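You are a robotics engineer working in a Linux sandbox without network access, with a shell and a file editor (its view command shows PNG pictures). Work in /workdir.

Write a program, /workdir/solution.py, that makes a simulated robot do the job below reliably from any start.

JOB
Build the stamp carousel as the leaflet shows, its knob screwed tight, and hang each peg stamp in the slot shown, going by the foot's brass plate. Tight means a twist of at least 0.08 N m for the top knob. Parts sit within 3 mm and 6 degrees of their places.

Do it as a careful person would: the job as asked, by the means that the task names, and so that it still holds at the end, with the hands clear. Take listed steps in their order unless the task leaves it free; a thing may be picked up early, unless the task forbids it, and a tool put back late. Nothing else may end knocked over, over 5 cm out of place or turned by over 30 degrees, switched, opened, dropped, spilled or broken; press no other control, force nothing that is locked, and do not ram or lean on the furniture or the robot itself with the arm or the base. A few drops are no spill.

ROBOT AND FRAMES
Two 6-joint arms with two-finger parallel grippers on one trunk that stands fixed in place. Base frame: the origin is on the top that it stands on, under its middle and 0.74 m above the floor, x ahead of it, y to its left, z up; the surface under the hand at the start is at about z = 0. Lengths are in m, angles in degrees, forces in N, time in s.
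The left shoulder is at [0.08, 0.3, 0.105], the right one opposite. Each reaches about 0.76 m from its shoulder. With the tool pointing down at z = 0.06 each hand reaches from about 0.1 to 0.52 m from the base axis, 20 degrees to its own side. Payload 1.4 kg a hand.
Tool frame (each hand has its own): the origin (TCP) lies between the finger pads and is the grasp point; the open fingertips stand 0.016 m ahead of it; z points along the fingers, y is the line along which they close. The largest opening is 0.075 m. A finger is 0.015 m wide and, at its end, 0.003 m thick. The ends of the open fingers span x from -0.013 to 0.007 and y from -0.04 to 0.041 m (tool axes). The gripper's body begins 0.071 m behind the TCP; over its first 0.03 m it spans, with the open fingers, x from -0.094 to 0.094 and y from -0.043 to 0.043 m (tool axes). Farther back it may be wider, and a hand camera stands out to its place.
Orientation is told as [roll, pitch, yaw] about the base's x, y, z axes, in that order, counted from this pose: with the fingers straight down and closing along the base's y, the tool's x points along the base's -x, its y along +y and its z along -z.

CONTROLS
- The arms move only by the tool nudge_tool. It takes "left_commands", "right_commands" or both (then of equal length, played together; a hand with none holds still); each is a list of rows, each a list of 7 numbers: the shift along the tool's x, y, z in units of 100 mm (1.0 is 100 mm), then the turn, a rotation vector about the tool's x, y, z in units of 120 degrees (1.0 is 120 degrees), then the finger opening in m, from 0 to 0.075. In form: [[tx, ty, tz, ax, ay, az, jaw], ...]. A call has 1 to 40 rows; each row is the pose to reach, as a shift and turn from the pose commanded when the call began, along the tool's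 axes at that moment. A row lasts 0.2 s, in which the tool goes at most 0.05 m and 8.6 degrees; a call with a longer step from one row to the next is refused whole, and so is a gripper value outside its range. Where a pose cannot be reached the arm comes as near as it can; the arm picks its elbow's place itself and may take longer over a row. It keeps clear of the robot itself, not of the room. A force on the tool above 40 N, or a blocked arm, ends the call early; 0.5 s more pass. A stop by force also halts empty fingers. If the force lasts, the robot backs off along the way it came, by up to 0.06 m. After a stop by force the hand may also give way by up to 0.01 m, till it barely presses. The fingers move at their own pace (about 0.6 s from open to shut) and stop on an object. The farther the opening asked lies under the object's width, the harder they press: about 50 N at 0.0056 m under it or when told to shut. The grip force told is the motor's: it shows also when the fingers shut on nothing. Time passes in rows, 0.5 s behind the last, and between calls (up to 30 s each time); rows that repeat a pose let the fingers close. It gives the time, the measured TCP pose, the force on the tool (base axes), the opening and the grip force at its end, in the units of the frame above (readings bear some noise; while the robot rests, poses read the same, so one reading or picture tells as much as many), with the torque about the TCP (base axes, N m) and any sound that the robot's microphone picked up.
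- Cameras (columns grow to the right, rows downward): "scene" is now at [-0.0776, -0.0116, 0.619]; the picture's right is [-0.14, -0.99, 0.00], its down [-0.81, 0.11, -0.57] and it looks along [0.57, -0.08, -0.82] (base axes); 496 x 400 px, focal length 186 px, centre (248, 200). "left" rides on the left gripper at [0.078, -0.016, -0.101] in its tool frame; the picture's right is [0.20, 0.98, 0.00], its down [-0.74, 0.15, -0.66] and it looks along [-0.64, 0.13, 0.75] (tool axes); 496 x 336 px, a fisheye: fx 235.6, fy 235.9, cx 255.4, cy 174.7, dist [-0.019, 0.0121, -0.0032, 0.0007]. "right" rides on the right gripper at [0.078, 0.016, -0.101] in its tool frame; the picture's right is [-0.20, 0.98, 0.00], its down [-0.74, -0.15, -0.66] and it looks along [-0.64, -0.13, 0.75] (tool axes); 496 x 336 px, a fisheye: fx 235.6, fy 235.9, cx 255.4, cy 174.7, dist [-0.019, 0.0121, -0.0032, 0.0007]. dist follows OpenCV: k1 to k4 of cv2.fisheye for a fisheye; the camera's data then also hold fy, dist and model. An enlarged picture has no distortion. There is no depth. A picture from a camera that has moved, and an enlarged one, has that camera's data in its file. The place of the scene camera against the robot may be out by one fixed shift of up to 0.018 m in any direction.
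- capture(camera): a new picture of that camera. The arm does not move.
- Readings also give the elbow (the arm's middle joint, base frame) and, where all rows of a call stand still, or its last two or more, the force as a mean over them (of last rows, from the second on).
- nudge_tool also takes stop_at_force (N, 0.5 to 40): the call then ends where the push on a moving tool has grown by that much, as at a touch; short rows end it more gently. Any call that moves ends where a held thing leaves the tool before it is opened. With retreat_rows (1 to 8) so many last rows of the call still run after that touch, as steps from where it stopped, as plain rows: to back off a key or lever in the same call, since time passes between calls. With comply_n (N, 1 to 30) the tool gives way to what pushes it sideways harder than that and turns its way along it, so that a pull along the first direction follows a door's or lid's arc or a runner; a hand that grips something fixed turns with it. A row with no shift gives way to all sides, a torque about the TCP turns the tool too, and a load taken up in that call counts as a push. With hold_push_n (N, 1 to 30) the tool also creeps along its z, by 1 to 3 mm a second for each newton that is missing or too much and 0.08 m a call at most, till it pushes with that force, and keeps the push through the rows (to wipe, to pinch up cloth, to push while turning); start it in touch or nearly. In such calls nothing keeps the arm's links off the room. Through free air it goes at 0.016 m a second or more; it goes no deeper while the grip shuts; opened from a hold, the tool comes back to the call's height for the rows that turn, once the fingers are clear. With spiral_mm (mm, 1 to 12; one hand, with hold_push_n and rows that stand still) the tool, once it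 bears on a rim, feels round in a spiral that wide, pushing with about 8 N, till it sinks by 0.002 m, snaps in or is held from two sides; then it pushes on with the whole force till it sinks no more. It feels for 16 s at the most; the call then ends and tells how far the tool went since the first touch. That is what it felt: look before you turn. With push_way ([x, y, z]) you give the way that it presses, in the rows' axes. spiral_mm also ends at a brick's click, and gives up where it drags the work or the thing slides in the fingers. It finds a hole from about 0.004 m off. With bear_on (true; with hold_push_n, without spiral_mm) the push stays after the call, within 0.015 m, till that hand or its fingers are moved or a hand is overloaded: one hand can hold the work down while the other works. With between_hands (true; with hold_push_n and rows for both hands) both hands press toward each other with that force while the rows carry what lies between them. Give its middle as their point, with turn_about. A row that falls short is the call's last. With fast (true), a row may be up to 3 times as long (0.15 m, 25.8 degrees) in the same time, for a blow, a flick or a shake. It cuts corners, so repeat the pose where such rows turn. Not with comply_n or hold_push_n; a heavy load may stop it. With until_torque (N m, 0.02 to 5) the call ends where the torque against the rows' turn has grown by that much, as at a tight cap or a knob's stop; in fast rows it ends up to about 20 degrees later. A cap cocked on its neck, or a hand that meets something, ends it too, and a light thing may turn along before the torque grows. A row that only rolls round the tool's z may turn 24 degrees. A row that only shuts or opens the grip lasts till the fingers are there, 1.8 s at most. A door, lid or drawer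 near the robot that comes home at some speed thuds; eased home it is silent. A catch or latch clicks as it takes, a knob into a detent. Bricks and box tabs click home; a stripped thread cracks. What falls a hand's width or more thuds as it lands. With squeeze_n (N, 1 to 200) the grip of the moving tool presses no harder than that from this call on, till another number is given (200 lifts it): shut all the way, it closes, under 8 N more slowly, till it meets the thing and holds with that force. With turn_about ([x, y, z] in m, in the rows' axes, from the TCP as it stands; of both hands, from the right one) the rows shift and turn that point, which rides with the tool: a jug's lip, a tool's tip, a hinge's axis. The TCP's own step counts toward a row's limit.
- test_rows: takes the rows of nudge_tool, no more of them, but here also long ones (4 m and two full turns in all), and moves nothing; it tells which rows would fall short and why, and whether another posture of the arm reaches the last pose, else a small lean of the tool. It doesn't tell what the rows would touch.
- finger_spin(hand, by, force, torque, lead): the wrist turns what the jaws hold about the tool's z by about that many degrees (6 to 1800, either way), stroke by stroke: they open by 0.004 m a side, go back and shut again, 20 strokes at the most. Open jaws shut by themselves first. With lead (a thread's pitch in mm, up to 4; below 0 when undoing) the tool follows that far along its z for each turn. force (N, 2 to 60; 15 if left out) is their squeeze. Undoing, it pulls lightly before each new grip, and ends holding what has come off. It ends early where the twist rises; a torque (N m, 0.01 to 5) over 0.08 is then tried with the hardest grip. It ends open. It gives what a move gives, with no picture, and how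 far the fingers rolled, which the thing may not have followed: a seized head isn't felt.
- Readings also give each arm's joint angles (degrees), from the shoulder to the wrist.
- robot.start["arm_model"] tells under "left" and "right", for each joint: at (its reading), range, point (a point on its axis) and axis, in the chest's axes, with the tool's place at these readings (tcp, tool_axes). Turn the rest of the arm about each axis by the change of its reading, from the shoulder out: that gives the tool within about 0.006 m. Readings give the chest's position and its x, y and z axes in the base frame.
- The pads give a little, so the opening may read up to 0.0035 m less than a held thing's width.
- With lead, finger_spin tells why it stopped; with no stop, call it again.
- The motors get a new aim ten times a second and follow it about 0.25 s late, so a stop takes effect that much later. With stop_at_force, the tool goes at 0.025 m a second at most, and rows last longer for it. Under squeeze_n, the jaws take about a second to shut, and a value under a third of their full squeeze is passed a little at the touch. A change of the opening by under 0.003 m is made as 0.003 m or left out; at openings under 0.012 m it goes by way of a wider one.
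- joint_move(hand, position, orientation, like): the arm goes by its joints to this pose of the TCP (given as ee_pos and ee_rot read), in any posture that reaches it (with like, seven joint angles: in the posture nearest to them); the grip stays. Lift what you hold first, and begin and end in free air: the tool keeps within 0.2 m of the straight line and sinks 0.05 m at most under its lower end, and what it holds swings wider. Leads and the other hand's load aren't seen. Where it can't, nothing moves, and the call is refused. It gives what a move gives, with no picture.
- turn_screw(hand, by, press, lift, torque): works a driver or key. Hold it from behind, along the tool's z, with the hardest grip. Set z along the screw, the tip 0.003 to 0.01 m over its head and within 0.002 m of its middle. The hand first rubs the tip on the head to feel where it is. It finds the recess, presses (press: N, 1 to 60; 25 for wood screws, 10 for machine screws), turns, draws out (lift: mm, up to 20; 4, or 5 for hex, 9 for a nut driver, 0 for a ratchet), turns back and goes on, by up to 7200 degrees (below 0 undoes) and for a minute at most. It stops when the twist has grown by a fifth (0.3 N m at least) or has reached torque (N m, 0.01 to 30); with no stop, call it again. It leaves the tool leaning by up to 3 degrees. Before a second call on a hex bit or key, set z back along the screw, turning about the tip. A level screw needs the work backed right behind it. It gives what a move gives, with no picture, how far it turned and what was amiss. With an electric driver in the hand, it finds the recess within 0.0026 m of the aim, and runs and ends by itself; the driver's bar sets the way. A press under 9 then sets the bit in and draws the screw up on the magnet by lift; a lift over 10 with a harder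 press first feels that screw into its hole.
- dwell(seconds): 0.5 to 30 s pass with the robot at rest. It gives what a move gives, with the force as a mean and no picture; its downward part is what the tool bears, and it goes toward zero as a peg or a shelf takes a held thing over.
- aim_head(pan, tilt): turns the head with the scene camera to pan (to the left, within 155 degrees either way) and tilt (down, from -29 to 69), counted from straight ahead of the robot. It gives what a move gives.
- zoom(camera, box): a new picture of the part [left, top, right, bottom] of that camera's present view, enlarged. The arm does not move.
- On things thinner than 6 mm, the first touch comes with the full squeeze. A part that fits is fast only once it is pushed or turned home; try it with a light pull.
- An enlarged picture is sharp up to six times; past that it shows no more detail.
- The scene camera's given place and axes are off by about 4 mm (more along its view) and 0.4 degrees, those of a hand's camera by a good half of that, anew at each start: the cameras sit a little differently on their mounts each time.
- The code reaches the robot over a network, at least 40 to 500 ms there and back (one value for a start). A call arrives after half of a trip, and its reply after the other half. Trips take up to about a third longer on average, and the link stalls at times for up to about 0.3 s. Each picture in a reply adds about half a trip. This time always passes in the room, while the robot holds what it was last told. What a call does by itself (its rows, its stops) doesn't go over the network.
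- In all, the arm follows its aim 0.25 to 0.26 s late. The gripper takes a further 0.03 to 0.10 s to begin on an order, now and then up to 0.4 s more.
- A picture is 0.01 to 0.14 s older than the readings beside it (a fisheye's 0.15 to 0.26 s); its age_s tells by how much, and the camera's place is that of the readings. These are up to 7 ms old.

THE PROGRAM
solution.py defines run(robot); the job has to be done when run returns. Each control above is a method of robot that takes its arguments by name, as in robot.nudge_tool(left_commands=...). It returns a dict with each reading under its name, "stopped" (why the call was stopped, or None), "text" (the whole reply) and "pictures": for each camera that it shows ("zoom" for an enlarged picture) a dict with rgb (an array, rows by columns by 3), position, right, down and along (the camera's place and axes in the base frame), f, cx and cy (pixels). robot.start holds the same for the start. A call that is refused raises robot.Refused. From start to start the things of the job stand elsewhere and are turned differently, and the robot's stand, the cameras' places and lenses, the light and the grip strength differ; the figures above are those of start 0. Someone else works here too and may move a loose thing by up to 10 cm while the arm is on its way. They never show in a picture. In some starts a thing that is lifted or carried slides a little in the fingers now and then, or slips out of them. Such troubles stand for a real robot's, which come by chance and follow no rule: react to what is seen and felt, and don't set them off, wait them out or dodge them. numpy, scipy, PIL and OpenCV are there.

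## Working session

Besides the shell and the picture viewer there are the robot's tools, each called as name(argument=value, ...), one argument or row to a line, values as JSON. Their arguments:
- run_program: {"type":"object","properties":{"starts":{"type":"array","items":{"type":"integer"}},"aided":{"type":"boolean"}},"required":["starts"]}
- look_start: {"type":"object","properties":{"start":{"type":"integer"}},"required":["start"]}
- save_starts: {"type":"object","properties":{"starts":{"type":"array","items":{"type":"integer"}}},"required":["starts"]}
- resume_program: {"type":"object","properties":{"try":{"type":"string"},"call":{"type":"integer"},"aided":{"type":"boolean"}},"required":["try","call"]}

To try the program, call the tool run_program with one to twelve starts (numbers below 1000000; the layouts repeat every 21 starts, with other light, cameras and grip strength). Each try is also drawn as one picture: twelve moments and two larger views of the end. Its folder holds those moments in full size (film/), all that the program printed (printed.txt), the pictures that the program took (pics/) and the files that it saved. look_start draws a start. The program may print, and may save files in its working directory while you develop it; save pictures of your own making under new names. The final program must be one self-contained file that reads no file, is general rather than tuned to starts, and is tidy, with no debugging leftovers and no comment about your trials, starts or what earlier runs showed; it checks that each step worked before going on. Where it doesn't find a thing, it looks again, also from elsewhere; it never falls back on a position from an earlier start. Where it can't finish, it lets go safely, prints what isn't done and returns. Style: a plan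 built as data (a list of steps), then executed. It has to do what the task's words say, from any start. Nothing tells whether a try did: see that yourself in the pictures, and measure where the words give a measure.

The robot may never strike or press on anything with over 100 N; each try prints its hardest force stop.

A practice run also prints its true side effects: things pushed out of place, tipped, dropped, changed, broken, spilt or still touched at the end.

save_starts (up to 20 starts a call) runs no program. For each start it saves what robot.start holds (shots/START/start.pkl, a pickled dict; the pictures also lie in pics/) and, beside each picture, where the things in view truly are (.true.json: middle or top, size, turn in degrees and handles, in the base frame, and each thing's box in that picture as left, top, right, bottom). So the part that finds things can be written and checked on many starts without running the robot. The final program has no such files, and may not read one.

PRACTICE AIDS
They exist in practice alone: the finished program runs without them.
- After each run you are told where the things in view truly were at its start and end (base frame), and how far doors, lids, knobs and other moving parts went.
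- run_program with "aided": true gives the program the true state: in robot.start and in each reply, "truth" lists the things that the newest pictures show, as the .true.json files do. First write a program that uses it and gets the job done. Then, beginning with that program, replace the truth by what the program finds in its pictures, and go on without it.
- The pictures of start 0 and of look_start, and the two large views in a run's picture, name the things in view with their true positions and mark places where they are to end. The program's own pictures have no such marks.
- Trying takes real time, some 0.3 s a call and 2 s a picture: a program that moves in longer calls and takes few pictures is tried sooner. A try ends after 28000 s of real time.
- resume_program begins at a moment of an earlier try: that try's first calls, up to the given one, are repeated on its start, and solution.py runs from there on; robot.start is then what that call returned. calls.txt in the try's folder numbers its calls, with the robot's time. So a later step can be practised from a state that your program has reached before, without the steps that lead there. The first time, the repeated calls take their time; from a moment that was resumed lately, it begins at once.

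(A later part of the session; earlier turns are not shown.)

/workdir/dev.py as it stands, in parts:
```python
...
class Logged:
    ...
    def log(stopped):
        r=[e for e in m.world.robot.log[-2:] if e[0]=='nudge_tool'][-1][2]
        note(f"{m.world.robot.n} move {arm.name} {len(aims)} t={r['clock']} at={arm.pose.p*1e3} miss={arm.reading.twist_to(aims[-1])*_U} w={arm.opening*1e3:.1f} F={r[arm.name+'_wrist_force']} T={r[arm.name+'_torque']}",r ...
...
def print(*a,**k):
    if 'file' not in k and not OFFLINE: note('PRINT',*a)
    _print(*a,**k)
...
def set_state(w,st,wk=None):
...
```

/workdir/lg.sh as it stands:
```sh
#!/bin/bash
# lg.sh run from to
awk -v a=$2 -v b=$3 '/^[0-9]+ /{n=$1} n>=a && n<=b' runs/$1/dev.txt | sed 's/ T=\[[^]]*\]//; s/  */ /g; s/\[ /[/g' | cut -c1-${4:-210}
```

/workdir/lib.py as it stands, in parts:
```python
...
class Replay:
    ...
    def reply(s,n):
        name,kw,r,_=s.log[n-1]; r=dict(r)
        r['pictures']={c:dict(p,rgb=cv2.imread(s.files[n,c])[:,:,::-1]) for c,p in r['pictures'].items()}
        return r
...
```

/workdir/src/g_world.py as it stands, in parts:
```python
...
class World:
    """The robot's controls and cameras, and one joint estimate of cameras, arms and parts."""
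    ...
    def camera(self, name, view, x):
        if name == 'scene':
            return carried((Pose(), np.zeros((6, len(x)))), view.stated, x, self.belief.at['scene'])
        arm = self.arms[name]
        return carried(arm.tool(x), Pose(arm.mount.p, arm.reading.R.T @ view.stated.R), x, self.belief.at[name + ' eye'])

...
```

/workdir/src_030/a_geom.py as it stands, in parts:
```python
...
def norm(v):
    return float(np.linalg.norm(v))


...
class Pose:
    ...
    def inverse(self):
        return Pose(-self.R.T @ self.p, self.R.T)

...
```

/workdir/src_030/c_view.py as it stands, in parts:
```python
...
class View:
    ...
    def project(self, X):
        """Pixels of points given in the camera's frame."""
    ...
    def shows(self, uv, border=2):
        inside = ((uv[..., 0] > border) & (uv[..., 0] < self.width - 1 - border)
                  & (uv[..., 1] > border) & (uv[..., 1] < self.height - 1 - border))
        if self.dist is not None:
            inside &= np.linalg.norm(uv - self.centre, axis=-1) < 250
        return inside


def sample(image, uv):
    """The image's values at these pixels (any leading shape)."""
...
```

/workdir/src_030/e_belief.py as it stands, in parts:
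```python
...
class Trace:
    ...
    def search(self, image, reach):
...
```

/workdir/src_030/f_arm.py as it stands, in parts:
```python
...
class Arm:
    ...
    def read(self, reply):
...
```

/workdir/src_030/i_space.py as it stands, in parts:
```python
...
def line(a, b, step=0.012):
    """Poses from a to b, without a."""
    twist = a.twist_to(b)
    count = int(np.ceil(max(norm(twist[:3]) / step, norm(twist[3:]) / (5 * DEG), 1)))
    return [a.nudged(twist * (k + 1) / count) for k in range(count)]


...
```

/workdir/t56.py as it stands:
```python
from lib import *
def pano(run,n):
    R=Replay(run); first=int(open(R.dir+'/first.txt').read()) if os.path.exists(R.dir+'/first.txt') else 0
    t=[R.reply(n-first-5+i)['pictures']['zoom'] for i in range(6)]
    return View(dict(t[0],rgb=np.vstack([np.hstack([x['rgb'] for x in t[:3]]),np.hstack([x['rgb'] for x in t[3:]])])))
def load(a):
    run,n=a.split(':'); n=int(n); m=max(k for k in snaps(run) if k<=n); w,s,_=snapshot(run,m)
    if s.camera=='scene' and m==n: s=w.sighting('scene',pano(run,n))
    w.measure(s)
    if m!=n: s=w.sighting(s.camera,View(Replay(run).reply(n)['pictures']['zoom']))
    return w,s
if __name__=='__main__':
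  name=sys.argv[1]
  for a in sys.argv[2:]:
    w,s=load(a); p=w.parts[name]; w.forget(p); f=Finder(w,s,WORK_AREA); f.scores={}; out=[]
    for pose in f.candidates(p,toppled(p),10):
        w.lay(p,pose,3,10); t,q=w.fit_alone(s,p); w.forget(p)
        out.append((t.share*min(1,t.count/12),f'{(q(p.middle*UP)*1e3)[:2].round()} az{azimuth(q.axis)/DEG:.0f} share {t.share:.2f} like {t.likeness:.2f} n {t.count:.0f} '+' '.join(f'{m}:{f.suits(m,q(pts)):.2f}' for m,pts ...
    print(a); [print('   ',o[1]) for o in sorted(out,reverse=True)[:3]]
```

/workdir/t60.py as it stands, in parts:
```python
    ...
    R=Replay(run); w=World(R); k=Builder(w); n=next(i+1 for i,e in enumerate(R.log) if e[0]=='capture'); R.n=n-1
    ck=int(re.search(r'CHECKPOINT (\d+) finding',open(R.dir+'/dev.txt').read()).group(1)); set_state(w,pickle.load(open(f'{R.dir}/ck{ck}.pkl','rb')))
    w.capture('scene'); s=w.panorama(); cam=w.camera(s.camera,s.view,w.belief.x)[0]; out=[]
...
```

```bash
cd /workdir && cat t55.py; grep -n "=====\|miss=\[-\?[0-9][0-9]\." runs/030_start24/dev.txt | cut -c1-170 | head -30; python3 t55.py 030_start24:436 030_start24:438 030_start24:440 030_start24:443 030_start24:445 030_start24:455
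```

```text
from lib import *
ims=[]
for a in sys.argv[1:]:
    run,n=a.split(':'); R=Replay(run); first=int(open(R.dir+'/first.txt').read()) if os.path.exists(R.dir+'/first.txt') else 0
    im=list(R.reply(int(n)-first)['pictures'].values())[0]['rgb'][:,:,::-1]; im=(255*(im/255.)**0.8).astype('u1')
    ims.append(cv2.copyMakeBorder(im,0,496-im.shape[0],0,496-im.shape[1],0))
while len(ims)%3 and len(ims)>3: ims.append(0*ims[0])
cv2.imwrite('o.png',np.vstack([np.hstack(ims[i:i+3]) for i in range(0,len(ims),3)]))
41:===== collar2 left tilt 28 spin 350 cost 6.5/0.0 at [470.8 169.7   0. ] out [0. 0. 0.]
67:===== sleeve2 left tilt 28 spin 0 cost 3.9/0.0 at [501.7 107.4   0. ] out [0. 0. 0.]
97:===== lwheel right tilt 34 spin 40 cost 1.5/0.1 at [ 421.9 -230.9    0. ] out [0. 0. 0.]
126:===== purple left tilt 36 spin 260 cost 8.2/2.8 at [359.2 130.1   0. ] out [1.3 7.9 0. ]
148:===== green left tilt 22 spin 0 cost 10.5/3.1 at [447.8  10.9   0. ] out [0. 0. 0.]
170:===== teal left tilt 22 spin 320 cost 5.1/0.0 at [221.5 129.6   0. ] out [0. 0. 0.]
192:===== orange right tilt 30 spin 70 cost 4.6/0.0 at [267.8 170.1   0. ] out [0. 0. 0.]
215:===== blue left tilt 22 spin 350 cost 4.8/0.0 at [367.5 221.2   0. ] out [0. 0. 0.]
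237:===== red right tilt 22 spin 80 cost 4.3/0.0 at [170.4 109.    0. ] out [0. 0. 0.]
261:===== pink left tilt 22 spin 0 cost 4.3/0.0 at [430.6 275.4   0. ] out [0. 0. 0.]
284:===== yellow left tilt 30 spin 30 cost 5.3/0.1 at [226.1 295.2   0. ] out [0. 0. 0.]
311:===== sleeve1 left tilt 28 spin 350 cost 0.7/0.0 at [418.8 198.4   0. ] out [0. 0. 0.]
336:===== swheel right tilt 28 spin 50 cost 0.6/0.0 at [173.9  -1.6   0. ] out [0. 0. 0.]
371:===== white left tilt 30 spin 290 cost 4.6/0.0 at [ 253. -164.    0.] out [0. 0. 0.]
395:===== brown right tilt 30 spin 10 cost 7.4/0.0 at [ 305.8 -261.9    0. ] out [0. 0. 0.]
419:===== grey left tilt 36 spin 280 cost 7.9/0.3 at [ 172.7 -248.8    0. ] out [0. 0. 0.]
443:===== black right tilt 30 spin 280 cost 5.3/0.7 at [ 214.8 -319.     0. ] out [0. 0. 0.]
471:===== collar1 left tilt 34 spin 10 cost 4.4/0.4 at [500.6 297.7   0. ] out [0. 0. 0.]
472:435 move left 16 t=782.8 at=[514.1 310.2 101.8] miss=[-20.9 -14.1 -25.1  -4.    6.9  -0.9] w=40.9 F=[-6.4, 0.0, 19.0] T=[0.49, -0.08, 0.21]  
476:437 move left 15 t=790.0 at=[473.2 284.5  55.6] miss=[19.1 11.1 22.8  3.1 -6.1  0.7] w=74.8 F=[-1.6, -0.1, 0.3] T=[-0.01, 0.0, -0.01]  
483:===== collar1 left tilt 38 spin 50 cost 6.1/1.4 at [498.  283.5   0. ] out [0. 0. 0.]
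493:===== collar1 left tilt 38 spin 350 cost 7.7/3.1 at [517.9 284.3   0. ] out [0. 0. 0.]
503:===== collar1 left tilt 38 spin 340 cost 12.4/7.8 at [521.2 284.1   0. ] out [0. 0. 0.]
513:===== collar1 left tilt 38 spin 20 cost 13.3/8.8 at [522.6 283.9   0. ] out [0. 0. 0.]
514:478 move left 17 t=860.2 at=[525.  281.8  84.5] miss=[-10.2  -0.9  -8.7  -0.2   2.7  -0.5] w=41.3 F=[1.2, 0.5, 6.0] T=[0.1, 0.06, -0.01]  
516:480 move left 8 t=863.1 at=[535.3 288.3  59.5] miss=[-20.7  -7.5 -25.4  -3.5   6.4   1.6] w=40.8 F=[-7.8, -1.1, 29.3] T=[0.39, 0.81, -0.37]  
```

View /workdir/o.png

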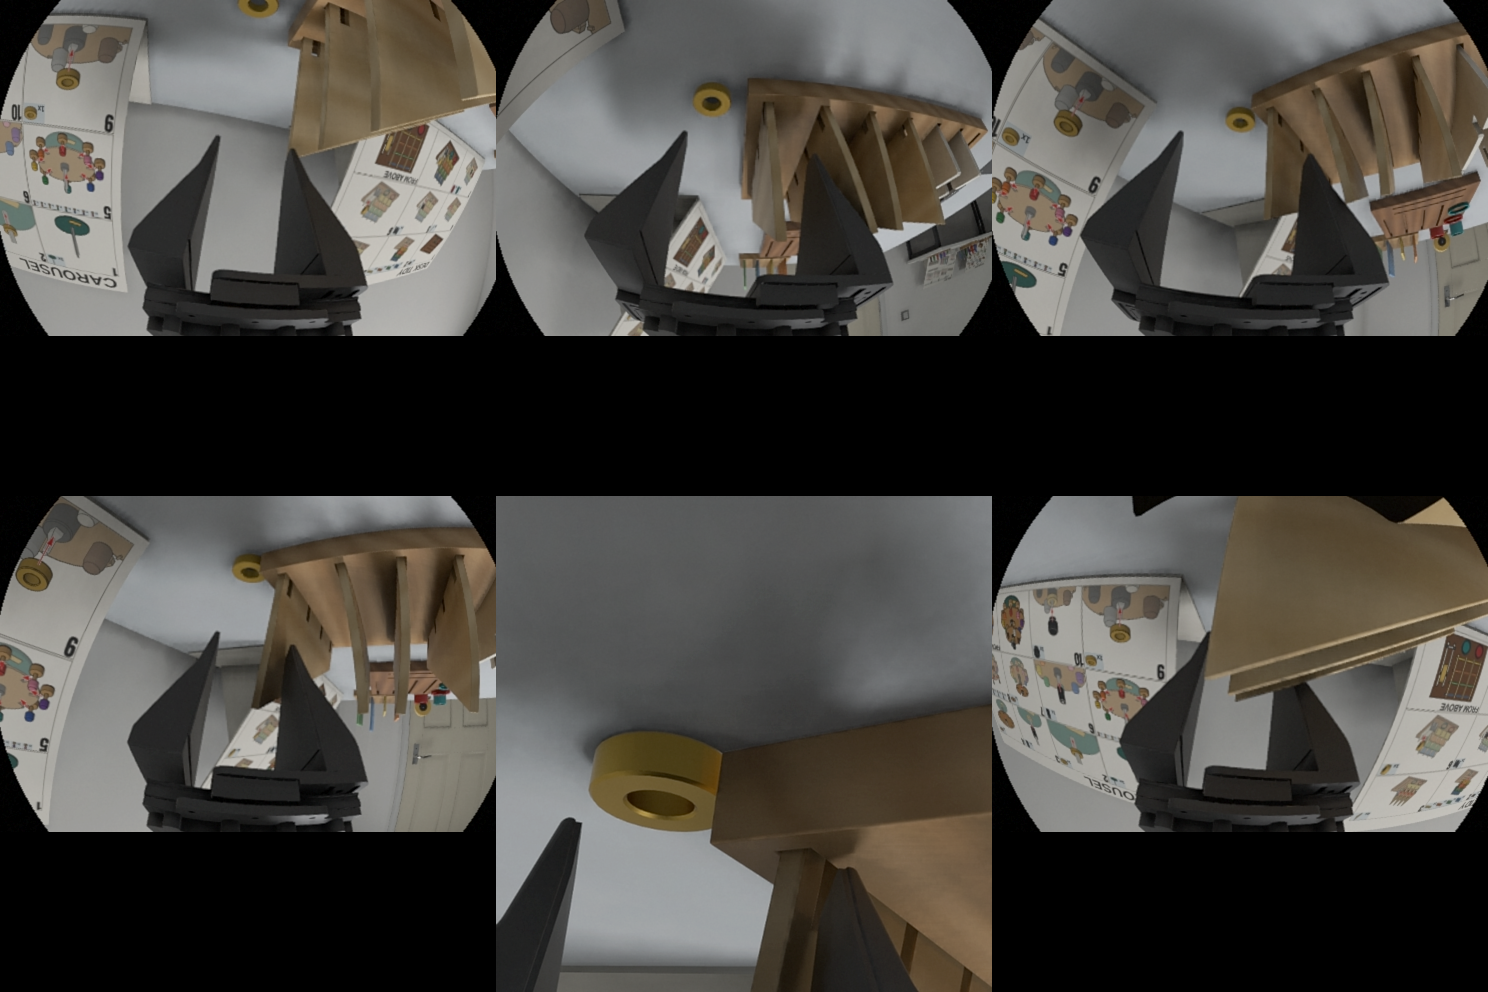

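```bash
cd /workdir && python3 - <<'E'
import json
for s in (3,):
    for f in ('scene','left','right'):
        d=json.load(open(f'shots/{s}/pics/000_{f}.true.json'))
        print(f,[t['name'] for t in d['things']], [k for k in d if k!='things'])
E
cat > t62.py <<'E'
# top view of the table from the first panorama
from t56 import *
def top(run,res=0.002,xr=(0.0,0.72),yr=(-0.5,0.6)):
    R=Replay(run); n=next(i+1 for i,e in enumerate(R.log) if e[0]=='capture')
    ck=int(re.search(r'CHECKPOINT (\d+) finding',open(R.dir+'/dev.txt').read()).group(1)); w=World(R); set_state(w,pickle.load(open(f'{R.dir}/ck{ck}.pkl','rb')))
    v=pano(run,n+6); cam=w.camera('scene',v,w.belief.x)[0]
    g=np.stack(np.meshgrid(np.arange(yr[1],yr[0],-res),np.arange(xr[1],xr[0],-res)),-1); P=np.concatenate([g[...,::-1],0*g[...,:1]],-1)
    uv=v.project(cam.inverse()(P)); im=sample(v.rgb,uv)*v.shows(uv)[...,None]
    im=np.ascontiguousarray((255*(im[:,:,::-1]/255.)**0.8).astype('u1'))
    for y in (0.3,0.4,-0.3): cv2.line(im,(int((yr[1]-y)/res),0),(int((yr[1]-y)/res),999),(0,255,0))
    for x in (0.2,0.5,0.6): cv2.line(im,(0,int((xr[1]-x)/res)),(999,int((xr[1]-x)/res)),(0,255,0))
    cv2.putText(im,run,(5,im.shape[0]-8),0,0.5,(0,255,255)); return im
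import re
if __name__=='__main__':
    ims=[top(r) for r in sys.argv[1:]]
    while len(ims)%3: ims.append(0*ims[0])
    cv2.imwrite('o.png',np.vstack([np.hstack(ims[i:i+3]) for i in range(0,len(ims),3)]))
E
python3 t62.py 024_start3 030_start24 030_start25 030_start26 030_start29 030_start35 030_start36 030_start37 030_start42
```

```text
scene ['carousel foot', 'brass collar', 'spindle sleeve', 'large slotted wheel', 'spindle sleeve', 'small slotted wheel', 'brass collar', 'large red peg stamp', 'large orange peg stamp', 'large yellow peg stamp', 'large green peg stamp', 'large teal peg stamp', 'large blue peg stamp', 'large purple peg stamp', 'large pink peg stamp', 'small white peg stamp'] ['time_s']
left ['carousel foot', 'brass collar', 'spindle sleeve', 'large slotted wheel', 'spindle sleeve', 'small slotted wheel', 'brass collar', 'large red peg stamp', 'large orange peg stamp', 'large yellow peg stamp', 'large green peg stamp', 'large teal peg stamp', 'large blue peg stamp', 'large purple peg stamp', 'large pink peg stamp', 'small white peg stamp'] ['time_s']
right ['carousel foot', 'brass collar', 'spindle sleeve', 'large slotted wheel', 'spindle sleeve', 'small slotted wheel', 'brass collar', 'large red peg stamp', 'large orange peg stamp', 'large yellow peg stamp', 'large green peg stamp', 'large teal peg stamp', 'large blue peg stamp', 'large purple peg stamp', 'large pink peg stamp', 'small white peg stamp'] ['time_s']
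```

View /workdir/o.png

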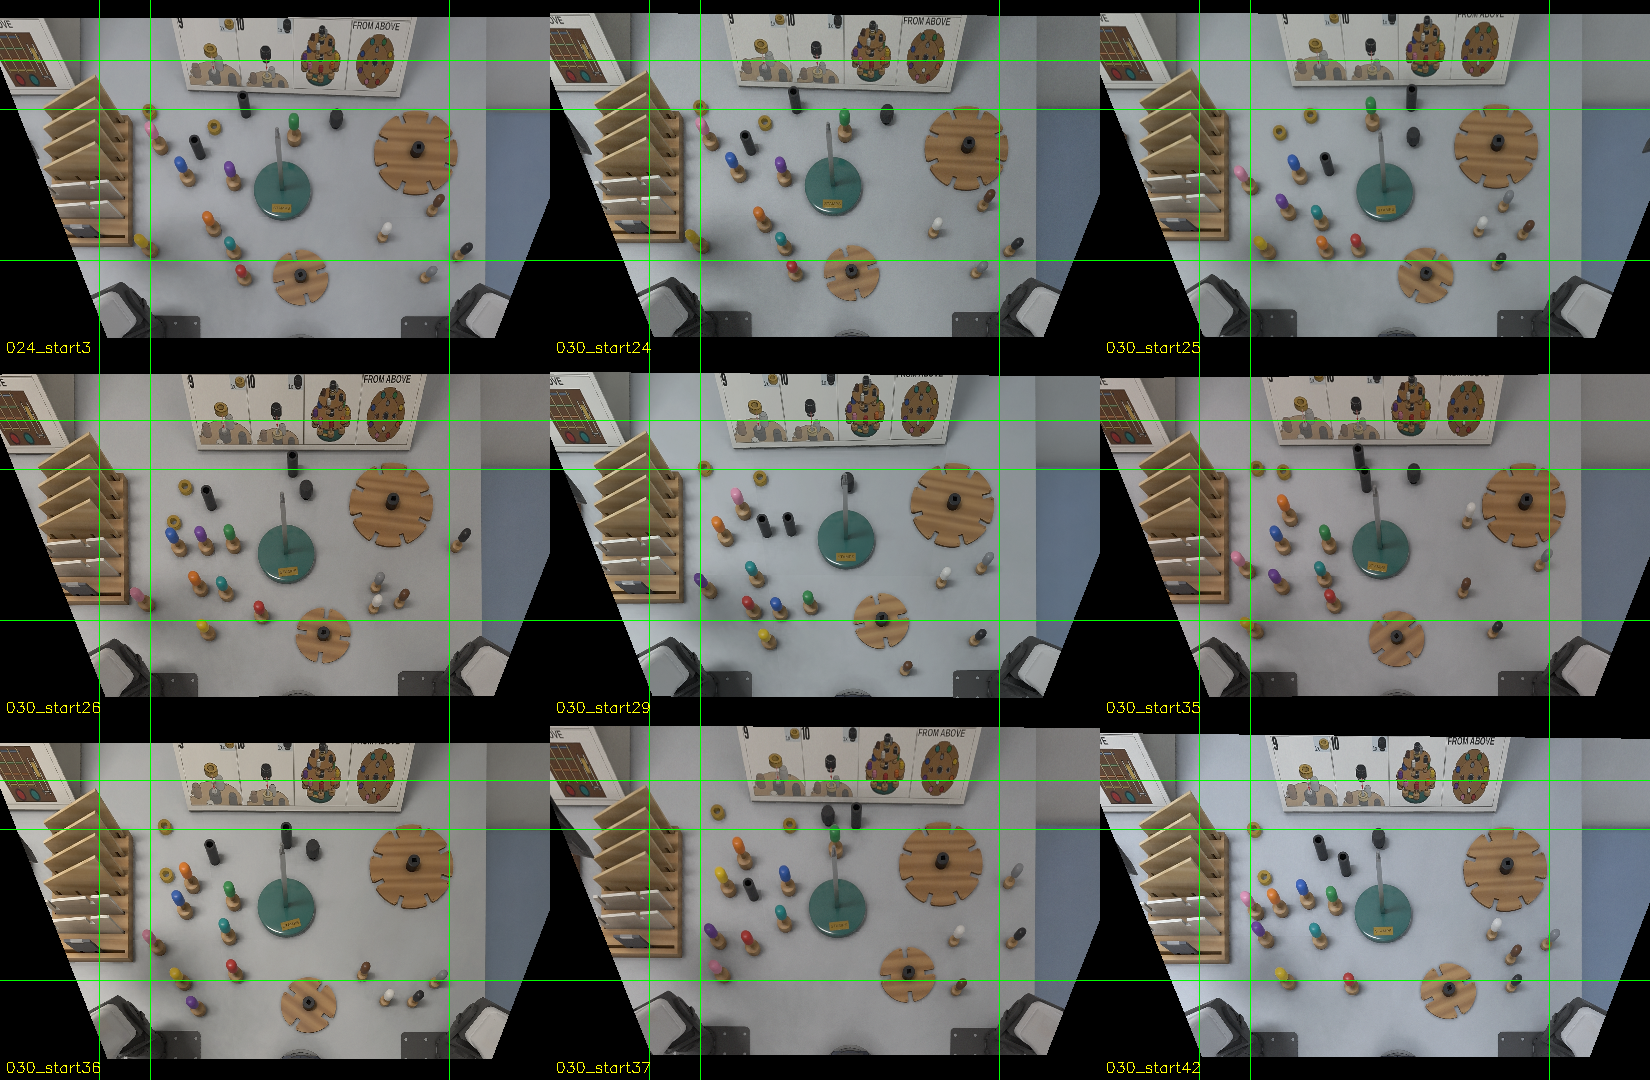

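```bash
cd /workdir && cat > t63.py <<'E'
import re,glob,sys,numpy as np
rows=[]
for f in sorted(sum([glob.glob(f'runs/{r}_start*/dev.txt') for r in sys.argv[1:]],[])):
    last=''
    for l in open(f):
        if l.startswith('====='): last=l.split()[1]
        m=re.match(r'(\d+) move (\w+) (\d+) t=\S+ at=\[(.*?)\] miss=\[(.*?)\] w=(\S+) F=\[(.*?)\]',l)
        if m:
            miss=np.array(m[5].split(),float); F=np.array(m[7].split(','),float)
            rows.append((np.linalg.norm(miss[:3]),np.linalg.norm(F),f.split('/')[1],int(m[1]),int(m[3]),last,m[4],miss,F,l.rstrip().split(']')[-1][:40]))
M=np.array([r[0] for r in rows if r[4]>=9]); print('long moves',len(M),np.percentile(M,[50,90,99,99.9]))
for r in rows:
    if (r[4]>=9 and r[0]>6.5 and r[5]!='knob') or r[1]>9 and r[5]!='knob' or r[0]>9: print(r[2],r[3],r[4],r[5],'miss %.1f F %.1f'%r[:2],r[6],r[7][:3],r[8],r[9])
E
python3 t63.py 024 028 030 | cut -c1-190 | head -70
```

```text
long moves 3850 [  1.34721808   2.87245535   5.48302276 139.70750794]
024_start7 46 3 collar2 miss 1.0 F 9.9 430.  232.7  16.2 [ 0.4  0.2 -0.9] [-1.6  1.9  9.6] 
028_start13 242 12 red miss 106.7 F 1.3 197.3  45.8 118.9 [ 79.6 -70.8   5.7] [ 0.2 -1.3  0.2]  stopped in row 5 (right hand): the held
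028_start13 264 11 red miss 21.4 F 0.9 176.5  12.9 117.1 [  1.2 -20.1  -7.3] [-0.3  0.6  0.6] 
028_start13 282 22 red miss 80.5 F 0.5 241.6 163.9  84.7 [69.5 22.2 34.1] [-0.4  0.2  0.2]  stopped in row 7 (left hand): the held 
028_start13 341 18 pink miss 8.4 F 0.7  227.2 -358.2  252.2 [-7.9 -1.2 -2.7] [-0.2  0.2  0.6] 
028_start13 350 16 pink miss 250.2 F 1.0 318.7 291.9 129.9 [ -49.7 -245.   -10.7] [-0.1  0.5  0.9]  stopped in row 4 (left hand): the held 
028_start13 372 25 pink miss 11.0 F 1.1 179.9 129.7 157.7 [10.3  2.5  3.1] [-0.6 -0.9  0. ] 
028_start13 402 26 yellow miss 7.9 F 1.1 413.1 -80.1 125.7 [-5.4 -5.2 -2.6] [ 1.   0.1 -0.4] 
028_start13 417 18 yellow miss 8.2 F 0.7  226.3 -359.5  250.9 [-7.9 -0.4 -2.1] [-0.2 -0.5  0.5] 
028_start13 498 13 white miss 7.1 F 1.5  183.4 -225.9   87.7 [-3.7  6.  -1. ] [1.1 0.9 0.4] 
028_start13 506 14 white miss 7.7 F 1.8 291.9  18.6 173.6 [ 5.8 -5.   0.4] [-0.8 -1.4 -0.8] 
028_start13 520 14 brown miss 8.1 F 0.5  261.6 -269.6   89.9 [-6.9  3.2 -2.8] [0.4 0.1 0.2] 
028_start13 527 23 brown miss 9.3 F 3.2 359.5  80.8 171.1 [ 7.6 -3.3  4.2] [1.9 1.8 1.8] 
028_start13 541 23 grey miss 7.4 F 0.9  204.  -271.2   89.8 [-6.1  3.  -2.9] [ 0.6  0.6 -0.3] 
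028_start13 550 18 grey miss 8.4 F 4.1 426.8  12.9 170.3 [ 6.1 -4.1  4. ] [-2.8 -2.7 -1.2] 
028_start13 565 19 grey miss 10.5 F 1.0  227.  -363.5  255.7 [-7.5  3.5 -6.4] [ 0.2 -0.8  0.5] 
028_start13 572 5 collar2 miss 20.3 F 19.3 422.3 313.5  28.6 [-15.   -6.8 -11.8] [-4.6 -2.9 18.5] 
028_start13 573 6 collar2 miss 20.1 F 18.3 422.9 313.6  28.8 [-15.2  -6.3 -11.6] [-4.4 -1.6 17.7] 
028_start13 574 6 collar2 miss 19.9 F 18.5 422.6 312.3  28.9 [-15.   -6.  -11.6] [-4.5 -2.8 17.7] 
028_start13 575 6 collar2 miss 20.1 F 18.8 423.  312.4  28.7 [-15.3  -6.2 -11.4] [-2.3 -2.8 18.4] 
028_start13 576 9 collar2 miss 22.0 F 20.7 424.5 314.1  26.6 [-16.9  -6.8 -12.4] [-5.3 -1.9 19.9] 
028_start17 205 17 pink miss 6.9 F 1.4  219.8 -361.7  257.1 [-0.1  2.2 -6.5] [0.6 1.3 0.1] 
028_start33 341 15 white miss 83.7 F 1.3 274.4 -39.2 180.7 [-33.7  76.4  -5.8] [-1.2 -0.3  0.4] 
028_start34 445 5 collar2 miss 21.8 F 19.8 420.1 313.   30.4 [-15.   -8.1 -13.6] [-6.2 -1.9 18.7] 
028_start34 446 6 collar2 miss 21.3 F 20.7 420.2 313.3  29.8 [-14.9  -8.5 -12.6] [-5.8 -2.2 19.8] 
028_start34 447 6 collar2 miss 21.2 F 19.3 420.4 312.3  30.1 [-15.   -7.6 -12.9] [-4.8 -4.2 18.2] 
028_start34 448 6 collar2 miss 21.0 F 20.0 420.6 313.   29.1 [-15.3  -8.2 -11.8] [-5.7 -2.3 19. ] 
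028_start34 449 9 collar2 miss 22.4 F 21.0 421.8 312.7  26.8 [-16.4  -8.5 -12.6] [-6.1 -3.  19.9] 
028_start38 78 15 sleeve1 miss 137.4 F 0.4 386.6 162.2 177.5 [ -58.4 -121.8   25.2] [ 0.4  0.  -0.1] 
030_start24 435 16 collar1 miss 35.6 F 20.0 514.1 310.2 101.8 [-20.9 -14.1 -25.1] [-6.4  0.  19. ] 
030_start24 437 15 collar1 miss 31.7 F 1.6 473.2 284.5  55.6 [19.1 11.1 22.8] [-1.6 -0.1  0.3] 
030_start24 442 9 collar1 miss 7.8 F 1.5 485.2 276.5  74.4 [7.7 0.8 1.1] [-0.4 -0.1  1.4] 
030_start24 447 16 collar1 miss 6.6 F 1.0 227.  360.3 248.9 [-6.5 -0.5  1. ] [ 0.3 -0.9  0.1] 
030_start24 456 7 collar1 miss 16.0 F 28.3 513.7 286.6  49.5 [ -4.   -0.9 -15.5] [-2.3  2.8 28.1] 
030_start24 468 7 collar1 miss 10.0 F 25.7 513.8 288.8  43.8 [-0.4 -1.9 -9.8] [-5.1 -0.5 25.2] 
030_start24 478 17 collar1 miss 13.4 F 6.1 525.  281.8  84.5 [-10.2  -0.9  -8.7] [1.2 0.5 6. ] 
030_start24 480 8 collar1 miss 33.6 F 30.3 535.3 288.3  59.5 [-20.7  -7.5 -25.4] [-7.8 -1.1 29.3] 
030_start24 482 9 collar1 miss 6.6 F 1.8 511.5 281.   70.2 [3.4 0.1 5.6] [1.6 0.5 0.7] 
030_start24 483 17 collar1 miss 14.3 F 0.7 210.  359.3 239.7 [ 9.8  0.7 10.4] [-0.6 -0.2 -0.3] 
030_start25 296 14 sleeve2 miss 183.9 F 3.1 500.1 -23.6 191.9 [-175.5   54.3    9.4] [-1.9 -0.8 -2.3]  stopped in row 5 (right hand): the held
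030_start29 49 23 knob miss 201.0 F 3.1 295.3 -13.2 192.3 [-157.5   68.4 -104.4] [-0.7  2.5 -1.7] 
030_start29 459 26 yellow miss 7.6 F 0.9 146.2 154.8  91.2 [7.1 2.  1.8] [0.5 0.8 0.1] 
030_start37 268 11 pink miss 152.6 F 1.3 235.4 206.5 122.5 [   3.3 -152.6   -1. ] [ 0.4 -0.8 -1. ]  stopped in row 4 (left hand): the held 
030_start37 304 10 pink miss 36.7 F 0.5 247.   49.8 119.7 [ 14.1  -1.5 -33.8] [ 0.  -0.2  0.5] 
030_start39 209 12 orange miss 6.6 F 0.8 369.  224.   95.2 [ 5.   3.6 -2.3] [0.  0.1 0.8] 
```

```bash
cd /workdir && grep -n -B8 -A10 "has slipped" runs/030_start25/dev.txt | cut -c1-200; grep -n -B8 -A10 "has slipped" runs/030_start29/dev.txt | cut -c1-200
```

```text
312-288 move right 21 t=490.7 at=[497.2 -24.   81.3] miss=[ 3.1 -1.1 -1.   0.1 -0.4 -0. ] w=35.7 F=[-1.3, -1.3, -0.4] T=[-0.01, 0.0, 0.01]  
313-289 see right full n=99 low= dtool=[-0.1  1.   0.5 -0.   0.1  0.1]
314-290 move right 6 t=493.1 at=[500.5 -24.9  56.9] miss=[-0.2 -0.2 -0.9 -0.4  0.1  0.2] w=35.7 F=[0.0, 0.0, 0.2] T=[0.0, 0.02, -0.01]  
315-291 see right zoom n=133 low= dtool=[ 1.9 -0.3 -0.4  0.  -0.2  0. ]
316-292 move right 5 t=495.2 at=[500.4 -25.3  40. ] miss=[-0.6  0.4  0.1 -0.2  0.2  0.1] w=35.7 F=[0.9, 0.2, 1.0] T=[0.0, 0.03, 0.01]  
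317-293 move right 3 t=497.4 at=[501.4 -23.9  40.2] miss=[-1.4 -1.2 -0.2 -0.2  0.3 -0. ] w=20.1 F=[2.1, 0.9, 2.5] T=[0.02, 0.07, 0.01]  
318-294 move right 6 t=499.3 at=[501.  -24.2  78.4] miss=[-0.7  1.2  2.   0.2 -0.2  0.2] w=20.1 F=[0.5, 0.9, -0.1] T=[-0.01, 0.02, -0.02]  
319-296 move right 14 t=501.9 at=[500.1 -23.6 191.9] miss=[-175.5   54.3    9.4   -0.3   -0.2   24.3] w=0.0 F=[-1.9, -0.8, -2.3] T=[0.03, -0.01, 0.0] stopped in row 5 (right hand): the held thing left
320:PRINT the upper sleeve: sleeve2 has slipped out of the fingers
321-297 move right 3 t=505.1 at=[500.4 -23.8 190.3] miss=[-0.4  0.2  1.7  0.1 -0.2  0. ] w=10.2 F=[1.4, 1.0, 0.4] T=[0.0, 0.0, 0.01]  
322-298 move right 8 t=507.5 at=[500.6 -23.  232. ] miss=[-0.6 -0.6 -0.1  0.   0.   0.1] w=10.2 F=[-1.4, -1.6, -1.8] T=[0.0, -0.01, 0.0]  
323-299 move right 20 t=512.2 at=[ 218.3 -360.2  251. ] miss=[ 1.7  0.3 -1.   0.  -0.  -0. ] w=10.2 F=[0.5, -0.7, -0.5] T=[0.02, -0.01, 0.01]  
324-305 see scene zoom n=635 low=
325-find scene sleeve2:0.57
326-306 move left 10 t=521.7 at=[240.1 221.3 191.1] miss=[-0.  -1.3 -1.1 -0.1 -0.1  0. ] w=75.1 F=[0.1, 0.1, 0.1] T=[0.02, 0.02, -0.04]  
327-307 see left full n=164 low= dtool=[ 0.1 -0.5  0.8 -0.2 -0.1  0. ]
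328-find left sleeve2:0.52
329-308 move left 8 t=529.1 at=[389.6 182.  190.6] miss=[ 0.4 -1.5 -1.2 -0.1  0.3 -0.3] w=75.1 F=[-1.0, 0.8, -0.7] T=[0.01, 0.02, 0.01]  
330-309 see left full n=156 low= dtool=[ 0.5 -0.3  0.9 -0.   0.   0.1]
41-41 see left full n=154 low= dtool=[ 0.2 -0.3  0.   0.2  0.1 -0.2]
42-42 move left 7 t=70.8 at=[458.3   8.7  41.7] miss=[ 0.3  0.2  0.7  0.1 -0.2 -0. ] w=40.9 F=[-1.1, 0.6, -0.3] T=[0.03, -0.02, 0.03]  
43-43 see left zoom n=115 low= dtool=[-0.1  0.  -0.3 -0.   0.  -0.1]
44-44 move left 4 t=72.4 at=[459.2   7.8  27.6] miss=[-1.3  0.  -1.2  0.2 -0.1 -0.1] w=40.9 F=[-0.7, 0.6, 0.8] T=[-0.02, 0.03, 0.0]  
45-45 move left 3 t=73.6 at=[459.2   8.7  25.6] miss=[-0.4  0.2  0.7 -0.   0.   0. ] w=40.9 F=[-0.7, -0.1, -0.8] T=[-0.01, 0.0, -0.01]  
46-46 move left 3 t=75.4 at=[459.4   9.   25.6] miss=[-0.4 -0.2  0.5  0.2  0.1 -0. ] w=25.1 F=[-0.2, -0.2, 0.0] T=[-0.03, -0.05, 0.01]  
47-47 move left 6 t=77.2 at=[459.9   9.6  62.3] miss=[-0.5 -0.6  3.3 -0.2 -0.1 -0. ] w=25.1 F=[0.8, 0.3, 0.0] T=[-0.01, -0.01, 0.04]  
48-49 move left 23 t=80.5 at=[295.3 -13.2 192.3] miss=[-157.5   68.4 -104.4    0.1   -0.3  -12.3] w=0.0 F=[-0.7, 2.5, -1.7] T=[-0.06, 0.02, -0.01] stopped in row 11 (left hand): the held thing left th
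49:PRINT making room: knob has slipped out of the fingers
50-50 move left 3 t=83.5 at=[295.4 -13.1 192.3] miss=[-0.3  0.1 -0.3  0.1  0.   0. ] w=9.9 F=[0.1, 0.7, -0.3] T=[-0.02, 0.03, -0.02]  
51-51 move left 8 t=85.7 at=[294.4 -12.9 233. ] miss=[ 0.3 -0.8 -0.7  0.2  0.1  0. ] w=9.9 F=[-1.5, 0.9, -0.8] T=[0.02, 0.01, -0.01]  
52-52 move left 17 t=89.7 at=[222.1 359.1 249.9] miss=[-2.   0.8  0.2 -0.3  0.  -0.1] w=9.9 F=[0.2, -0.4, 0.5] T=[0.01, -0.03, -0.02]  
53-58 see scene zoom n=1041 low=
54-find scene knob:0.59
55-59 move left 10 t=96.6 at=[240.  219.2 190.3] miss=[ 0.   0.8 -0.3  0.3  0.1  0.2] w=75.0 F=[-1.2, 0.1, -0.4] T=[0.02, 0.03, 0.0]  
56-60 see left full n=289 low= dtool=[ 0.2  0.4  0.7 -0.2 -0.1  0.2]
57-find left knob:0.26
58-61 move left 8 t=103.5 at=[387.8 180.  190.4] miss=[ 2.1 -0.2 -0.8  0.  -0.1 -0.1] w=75.0 F=[-1.4, 0.6, -0.9] T=[0.03, 0.01, 0.01]  
59-62 see left full n=211 low= dtool=[ 0.6  0.4  1.6 -0.1  0.   0. ]
```

```bash
cd /workdir && cat > t64.py <<'E'
from t56 import *
ims=[]
for a in sys.argv[1:]:
    run,n=a.split(':'); v=pano(run,int(n)); ims.append((255*(v.rgb[:,:,::-1]/255.)**0.8).astype('u1'))
cv2.imwrite('o.png',np.vstack(ims))
E
python3 t64.py 030_start25:305 030_start29:58; ./lg.sh 028_start13 568 582 170
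```

```text
568 move left 14 t=1096.1 at=[407.1 306.3 77.7] miss=[0.2 -0.2 -0.6 0.2 -0.1 0.3] w=40.8 F=[-1.6, -0.2, -0.5] 
569 see left full n=25 low= dtool=[1.3 -1.3 1.3 -0.1 -0.1 -0. ]
570 move left 8 t=1099.2 at=[407.3 305.9 34.7] miss=[-0.6 0.7 -0.8 0.4 0. 0.2] w=40.8 F=[-0.2, 0.5, 0.9] 
571 see left zoom n=103 low= dtool=[0.5 -0.6 1.3 -0.2 -0. -0. ]
572 move left 5 t=1101.8 at=[422.3 313.5 28.6] miss=[-15. -6.8 -11.8 -2.6 3.8 -1.1] w=40.6 F=[-4.6, -2.9, 18.5] 
573 move left 6 t=1104.0 at=[422.9 313.6 28.8] miss=[-15.2 -6.3 -11.6 -2.7 4.2 -0.7] w=40.6 F=[-4.4, -1.6, 17.7] 
574 move left 6 t=1106.1 at=[422.6 312.3 28.9] miss=[-15. -6. -11.6 -2.2 4. -0.4] w=40.6 F=[-4.5, -2.8, 17.7] 
575 move left 6 t=1108.2 at=[423. 312.4 28.7] miss=[-15.3 -6.2 -11.4 -2.2 3.9 0.1] w=40.6 F=[-2.3, -2.8, 18.4] 
576 move left 9 t=1110.9 at=[424.5 314.1 26.6] miss=[-16.9 -6.8 -12.4 -2.7 4.3 -0.1] w=40.6 F=[-5.3, -1.9, 19.9] 
577 move left 3 t=1113.2 at=[409.2 306.9 14.3] miss=[-1.5 1.2 1.3 0.1 -0. 0.6] w=24.4 F=[0.7, 0.6, 2.7] 
578 move left 6 t=1115.3 at=[407.3 304. 49.6] miss=[1.7 3.1 4.7 0.9 -1.3 0.3] w=24.4 F=[0.1, -0.3, -0.8] 
579 move left 21 t=1120.6 at=[362.8 15. 172.6] miss=[3.8 2.4 3.4 0.6 -1.3 0.4] w=24.4 F=[0.3, -0.7, -0.1] 
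580 see left full n=174 low= dtool=[-1. -0.7 -0.7 0.3 0. -0.1] held collar2 0.98/18 off=[1.1 0.1 1.5 -0.4 0. 0.2] onfoot=[5.5 2.7 155.8] lean=[-1. 0.]
581 see left zoom n=332 low= dtool=[0.2 -0.4 -0.3 0.1 -0. 0. ] held collar2 0.98/64 off=[0.4 -0. 2.5 0.2 0.1 0. ] onfoot=[4.6 3.8 154.8] lean=[-1.5 -0.2]
582 move left 3 t=1123.7 at=[364.5 16.5 165.4] miss=[1.8 1.2 2.4 0.5 -0.8 0.2] w=24.4 F=[0.7, -1.4, 0.3] 
```

View /workdir/o.png

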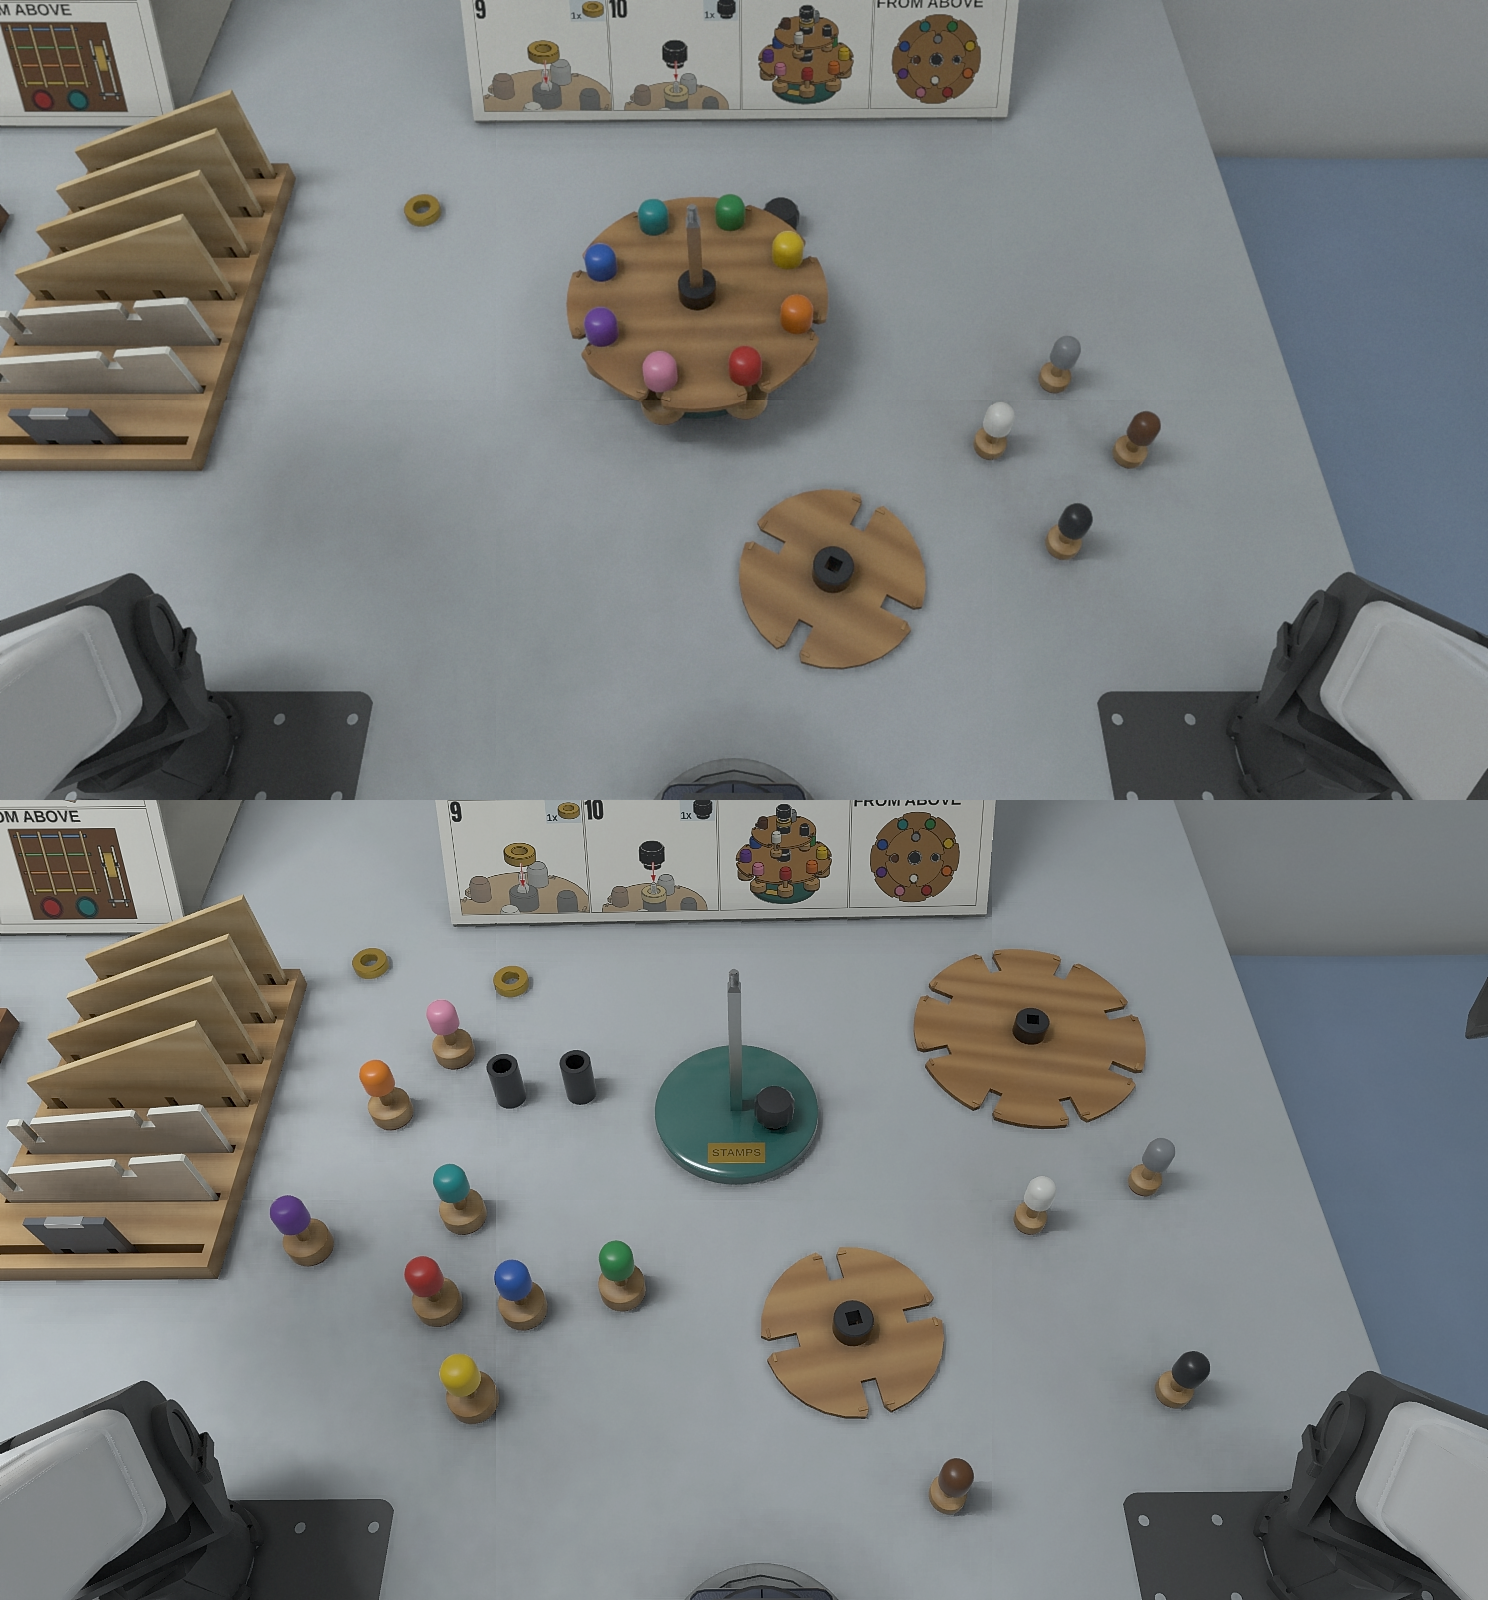

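```bash
cd /workdir && grep "see \(left\|right\) full" runs/030_start25/dev.txt | awk '$1>300 && $1<330 {print $1,$3}' | tr '\n' ' '; python3 - <<'E'
from lib import *
R=Replay('030_start25')
ns=[n for n in range(296,330) if R.log[n-1][0]=='capture']
ims=[(255*(list(R.reply(n)['pictures'].values())[0]['rgb'][:,:,::-1]/255.)**0.8).astype('u1') for n in ns]
print(ns,R.log[294][2]['text'][:600],R.log[295][2]['text'][:600])
while len(ims)%3: ims.append(0*ims[0])
cv2.imwrite('o.png',np.vstack([np.hstack(ims[i:i+3]) for i in range(0,len(ims),3)]))
E
```

```text
307 left 309 left 311 left 313 left 315 left 318 right 320 right 322 right 324 right 326 right [307, 309, 311, 313, 315, 318, 320, 322, 324, 326] clock: 501.9
left_ee_pos: [0.2161, 0.349, 0.2449]
left_ee_rot: [1.1, -31.6, 9.0]
left_wrist_force: [0.8, -0.6, 0.6]
left_torque: [0.02, -0.02, 0.02]
left_grip_width: 0.0286
left_finger_force: 0.1
left_joint angles: [-19.4, -34.1, 0.0, 101.6, 81.1, 85.7, -8.9]
left_elbow: [-0.0609, 0.257, 0.324]
right_ee_pos: [0.4922, -0.0208, 0.2052]
right_ee_rot: [-0.3, -38.5, 29.0]
right_wrist_force: [-1.9, -0.8, -2.3]
right_torque: [0.03, -0.01, 0.0]
right_grip_width: 0.0
right_finger_force: 0.1
right_joint angles: [33.6, 33.9, 0.0, 47.3, 60.5, 93.2, 3.6]
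right_elbow: [0.199, -0.2081, 0.3241]
right joints a clock: 503.6
left_ee_pos: [0.2161, 0.3489, 0.2449]
left_ee_rot: [1.1, -31.6, 9.0]
left_wrist_force: [0.0, -0.6, -0.9]
left_mean force: [0.01, -0.2, -0.03]
left_torque: [0.0, 0.01, 0.01]
left_grip_width: 0.0286
left_finger_force: 0.1
left_joint angles: [-19.4, -34.1, 0.0, 101.6, 81.1, 85.7, -8.9]
left_elbow: [-0.0609, 0.257, 0.324]
right_ee_pos: [0.4922, -0.0208, 0.2052]
right_ee_rot: [-0.3, -38.5, 29.0]
right_wrist_force: [-1.9, -0.3, -0.8]
right_mean force: [-1.65, -1.01, -0.94]
right_torque: [0.03, -0.01, -0.03]
right_grip_width: 0.0
right_finger_force: 0.1
right_joint angles: [33.6, 33.9, 0
```

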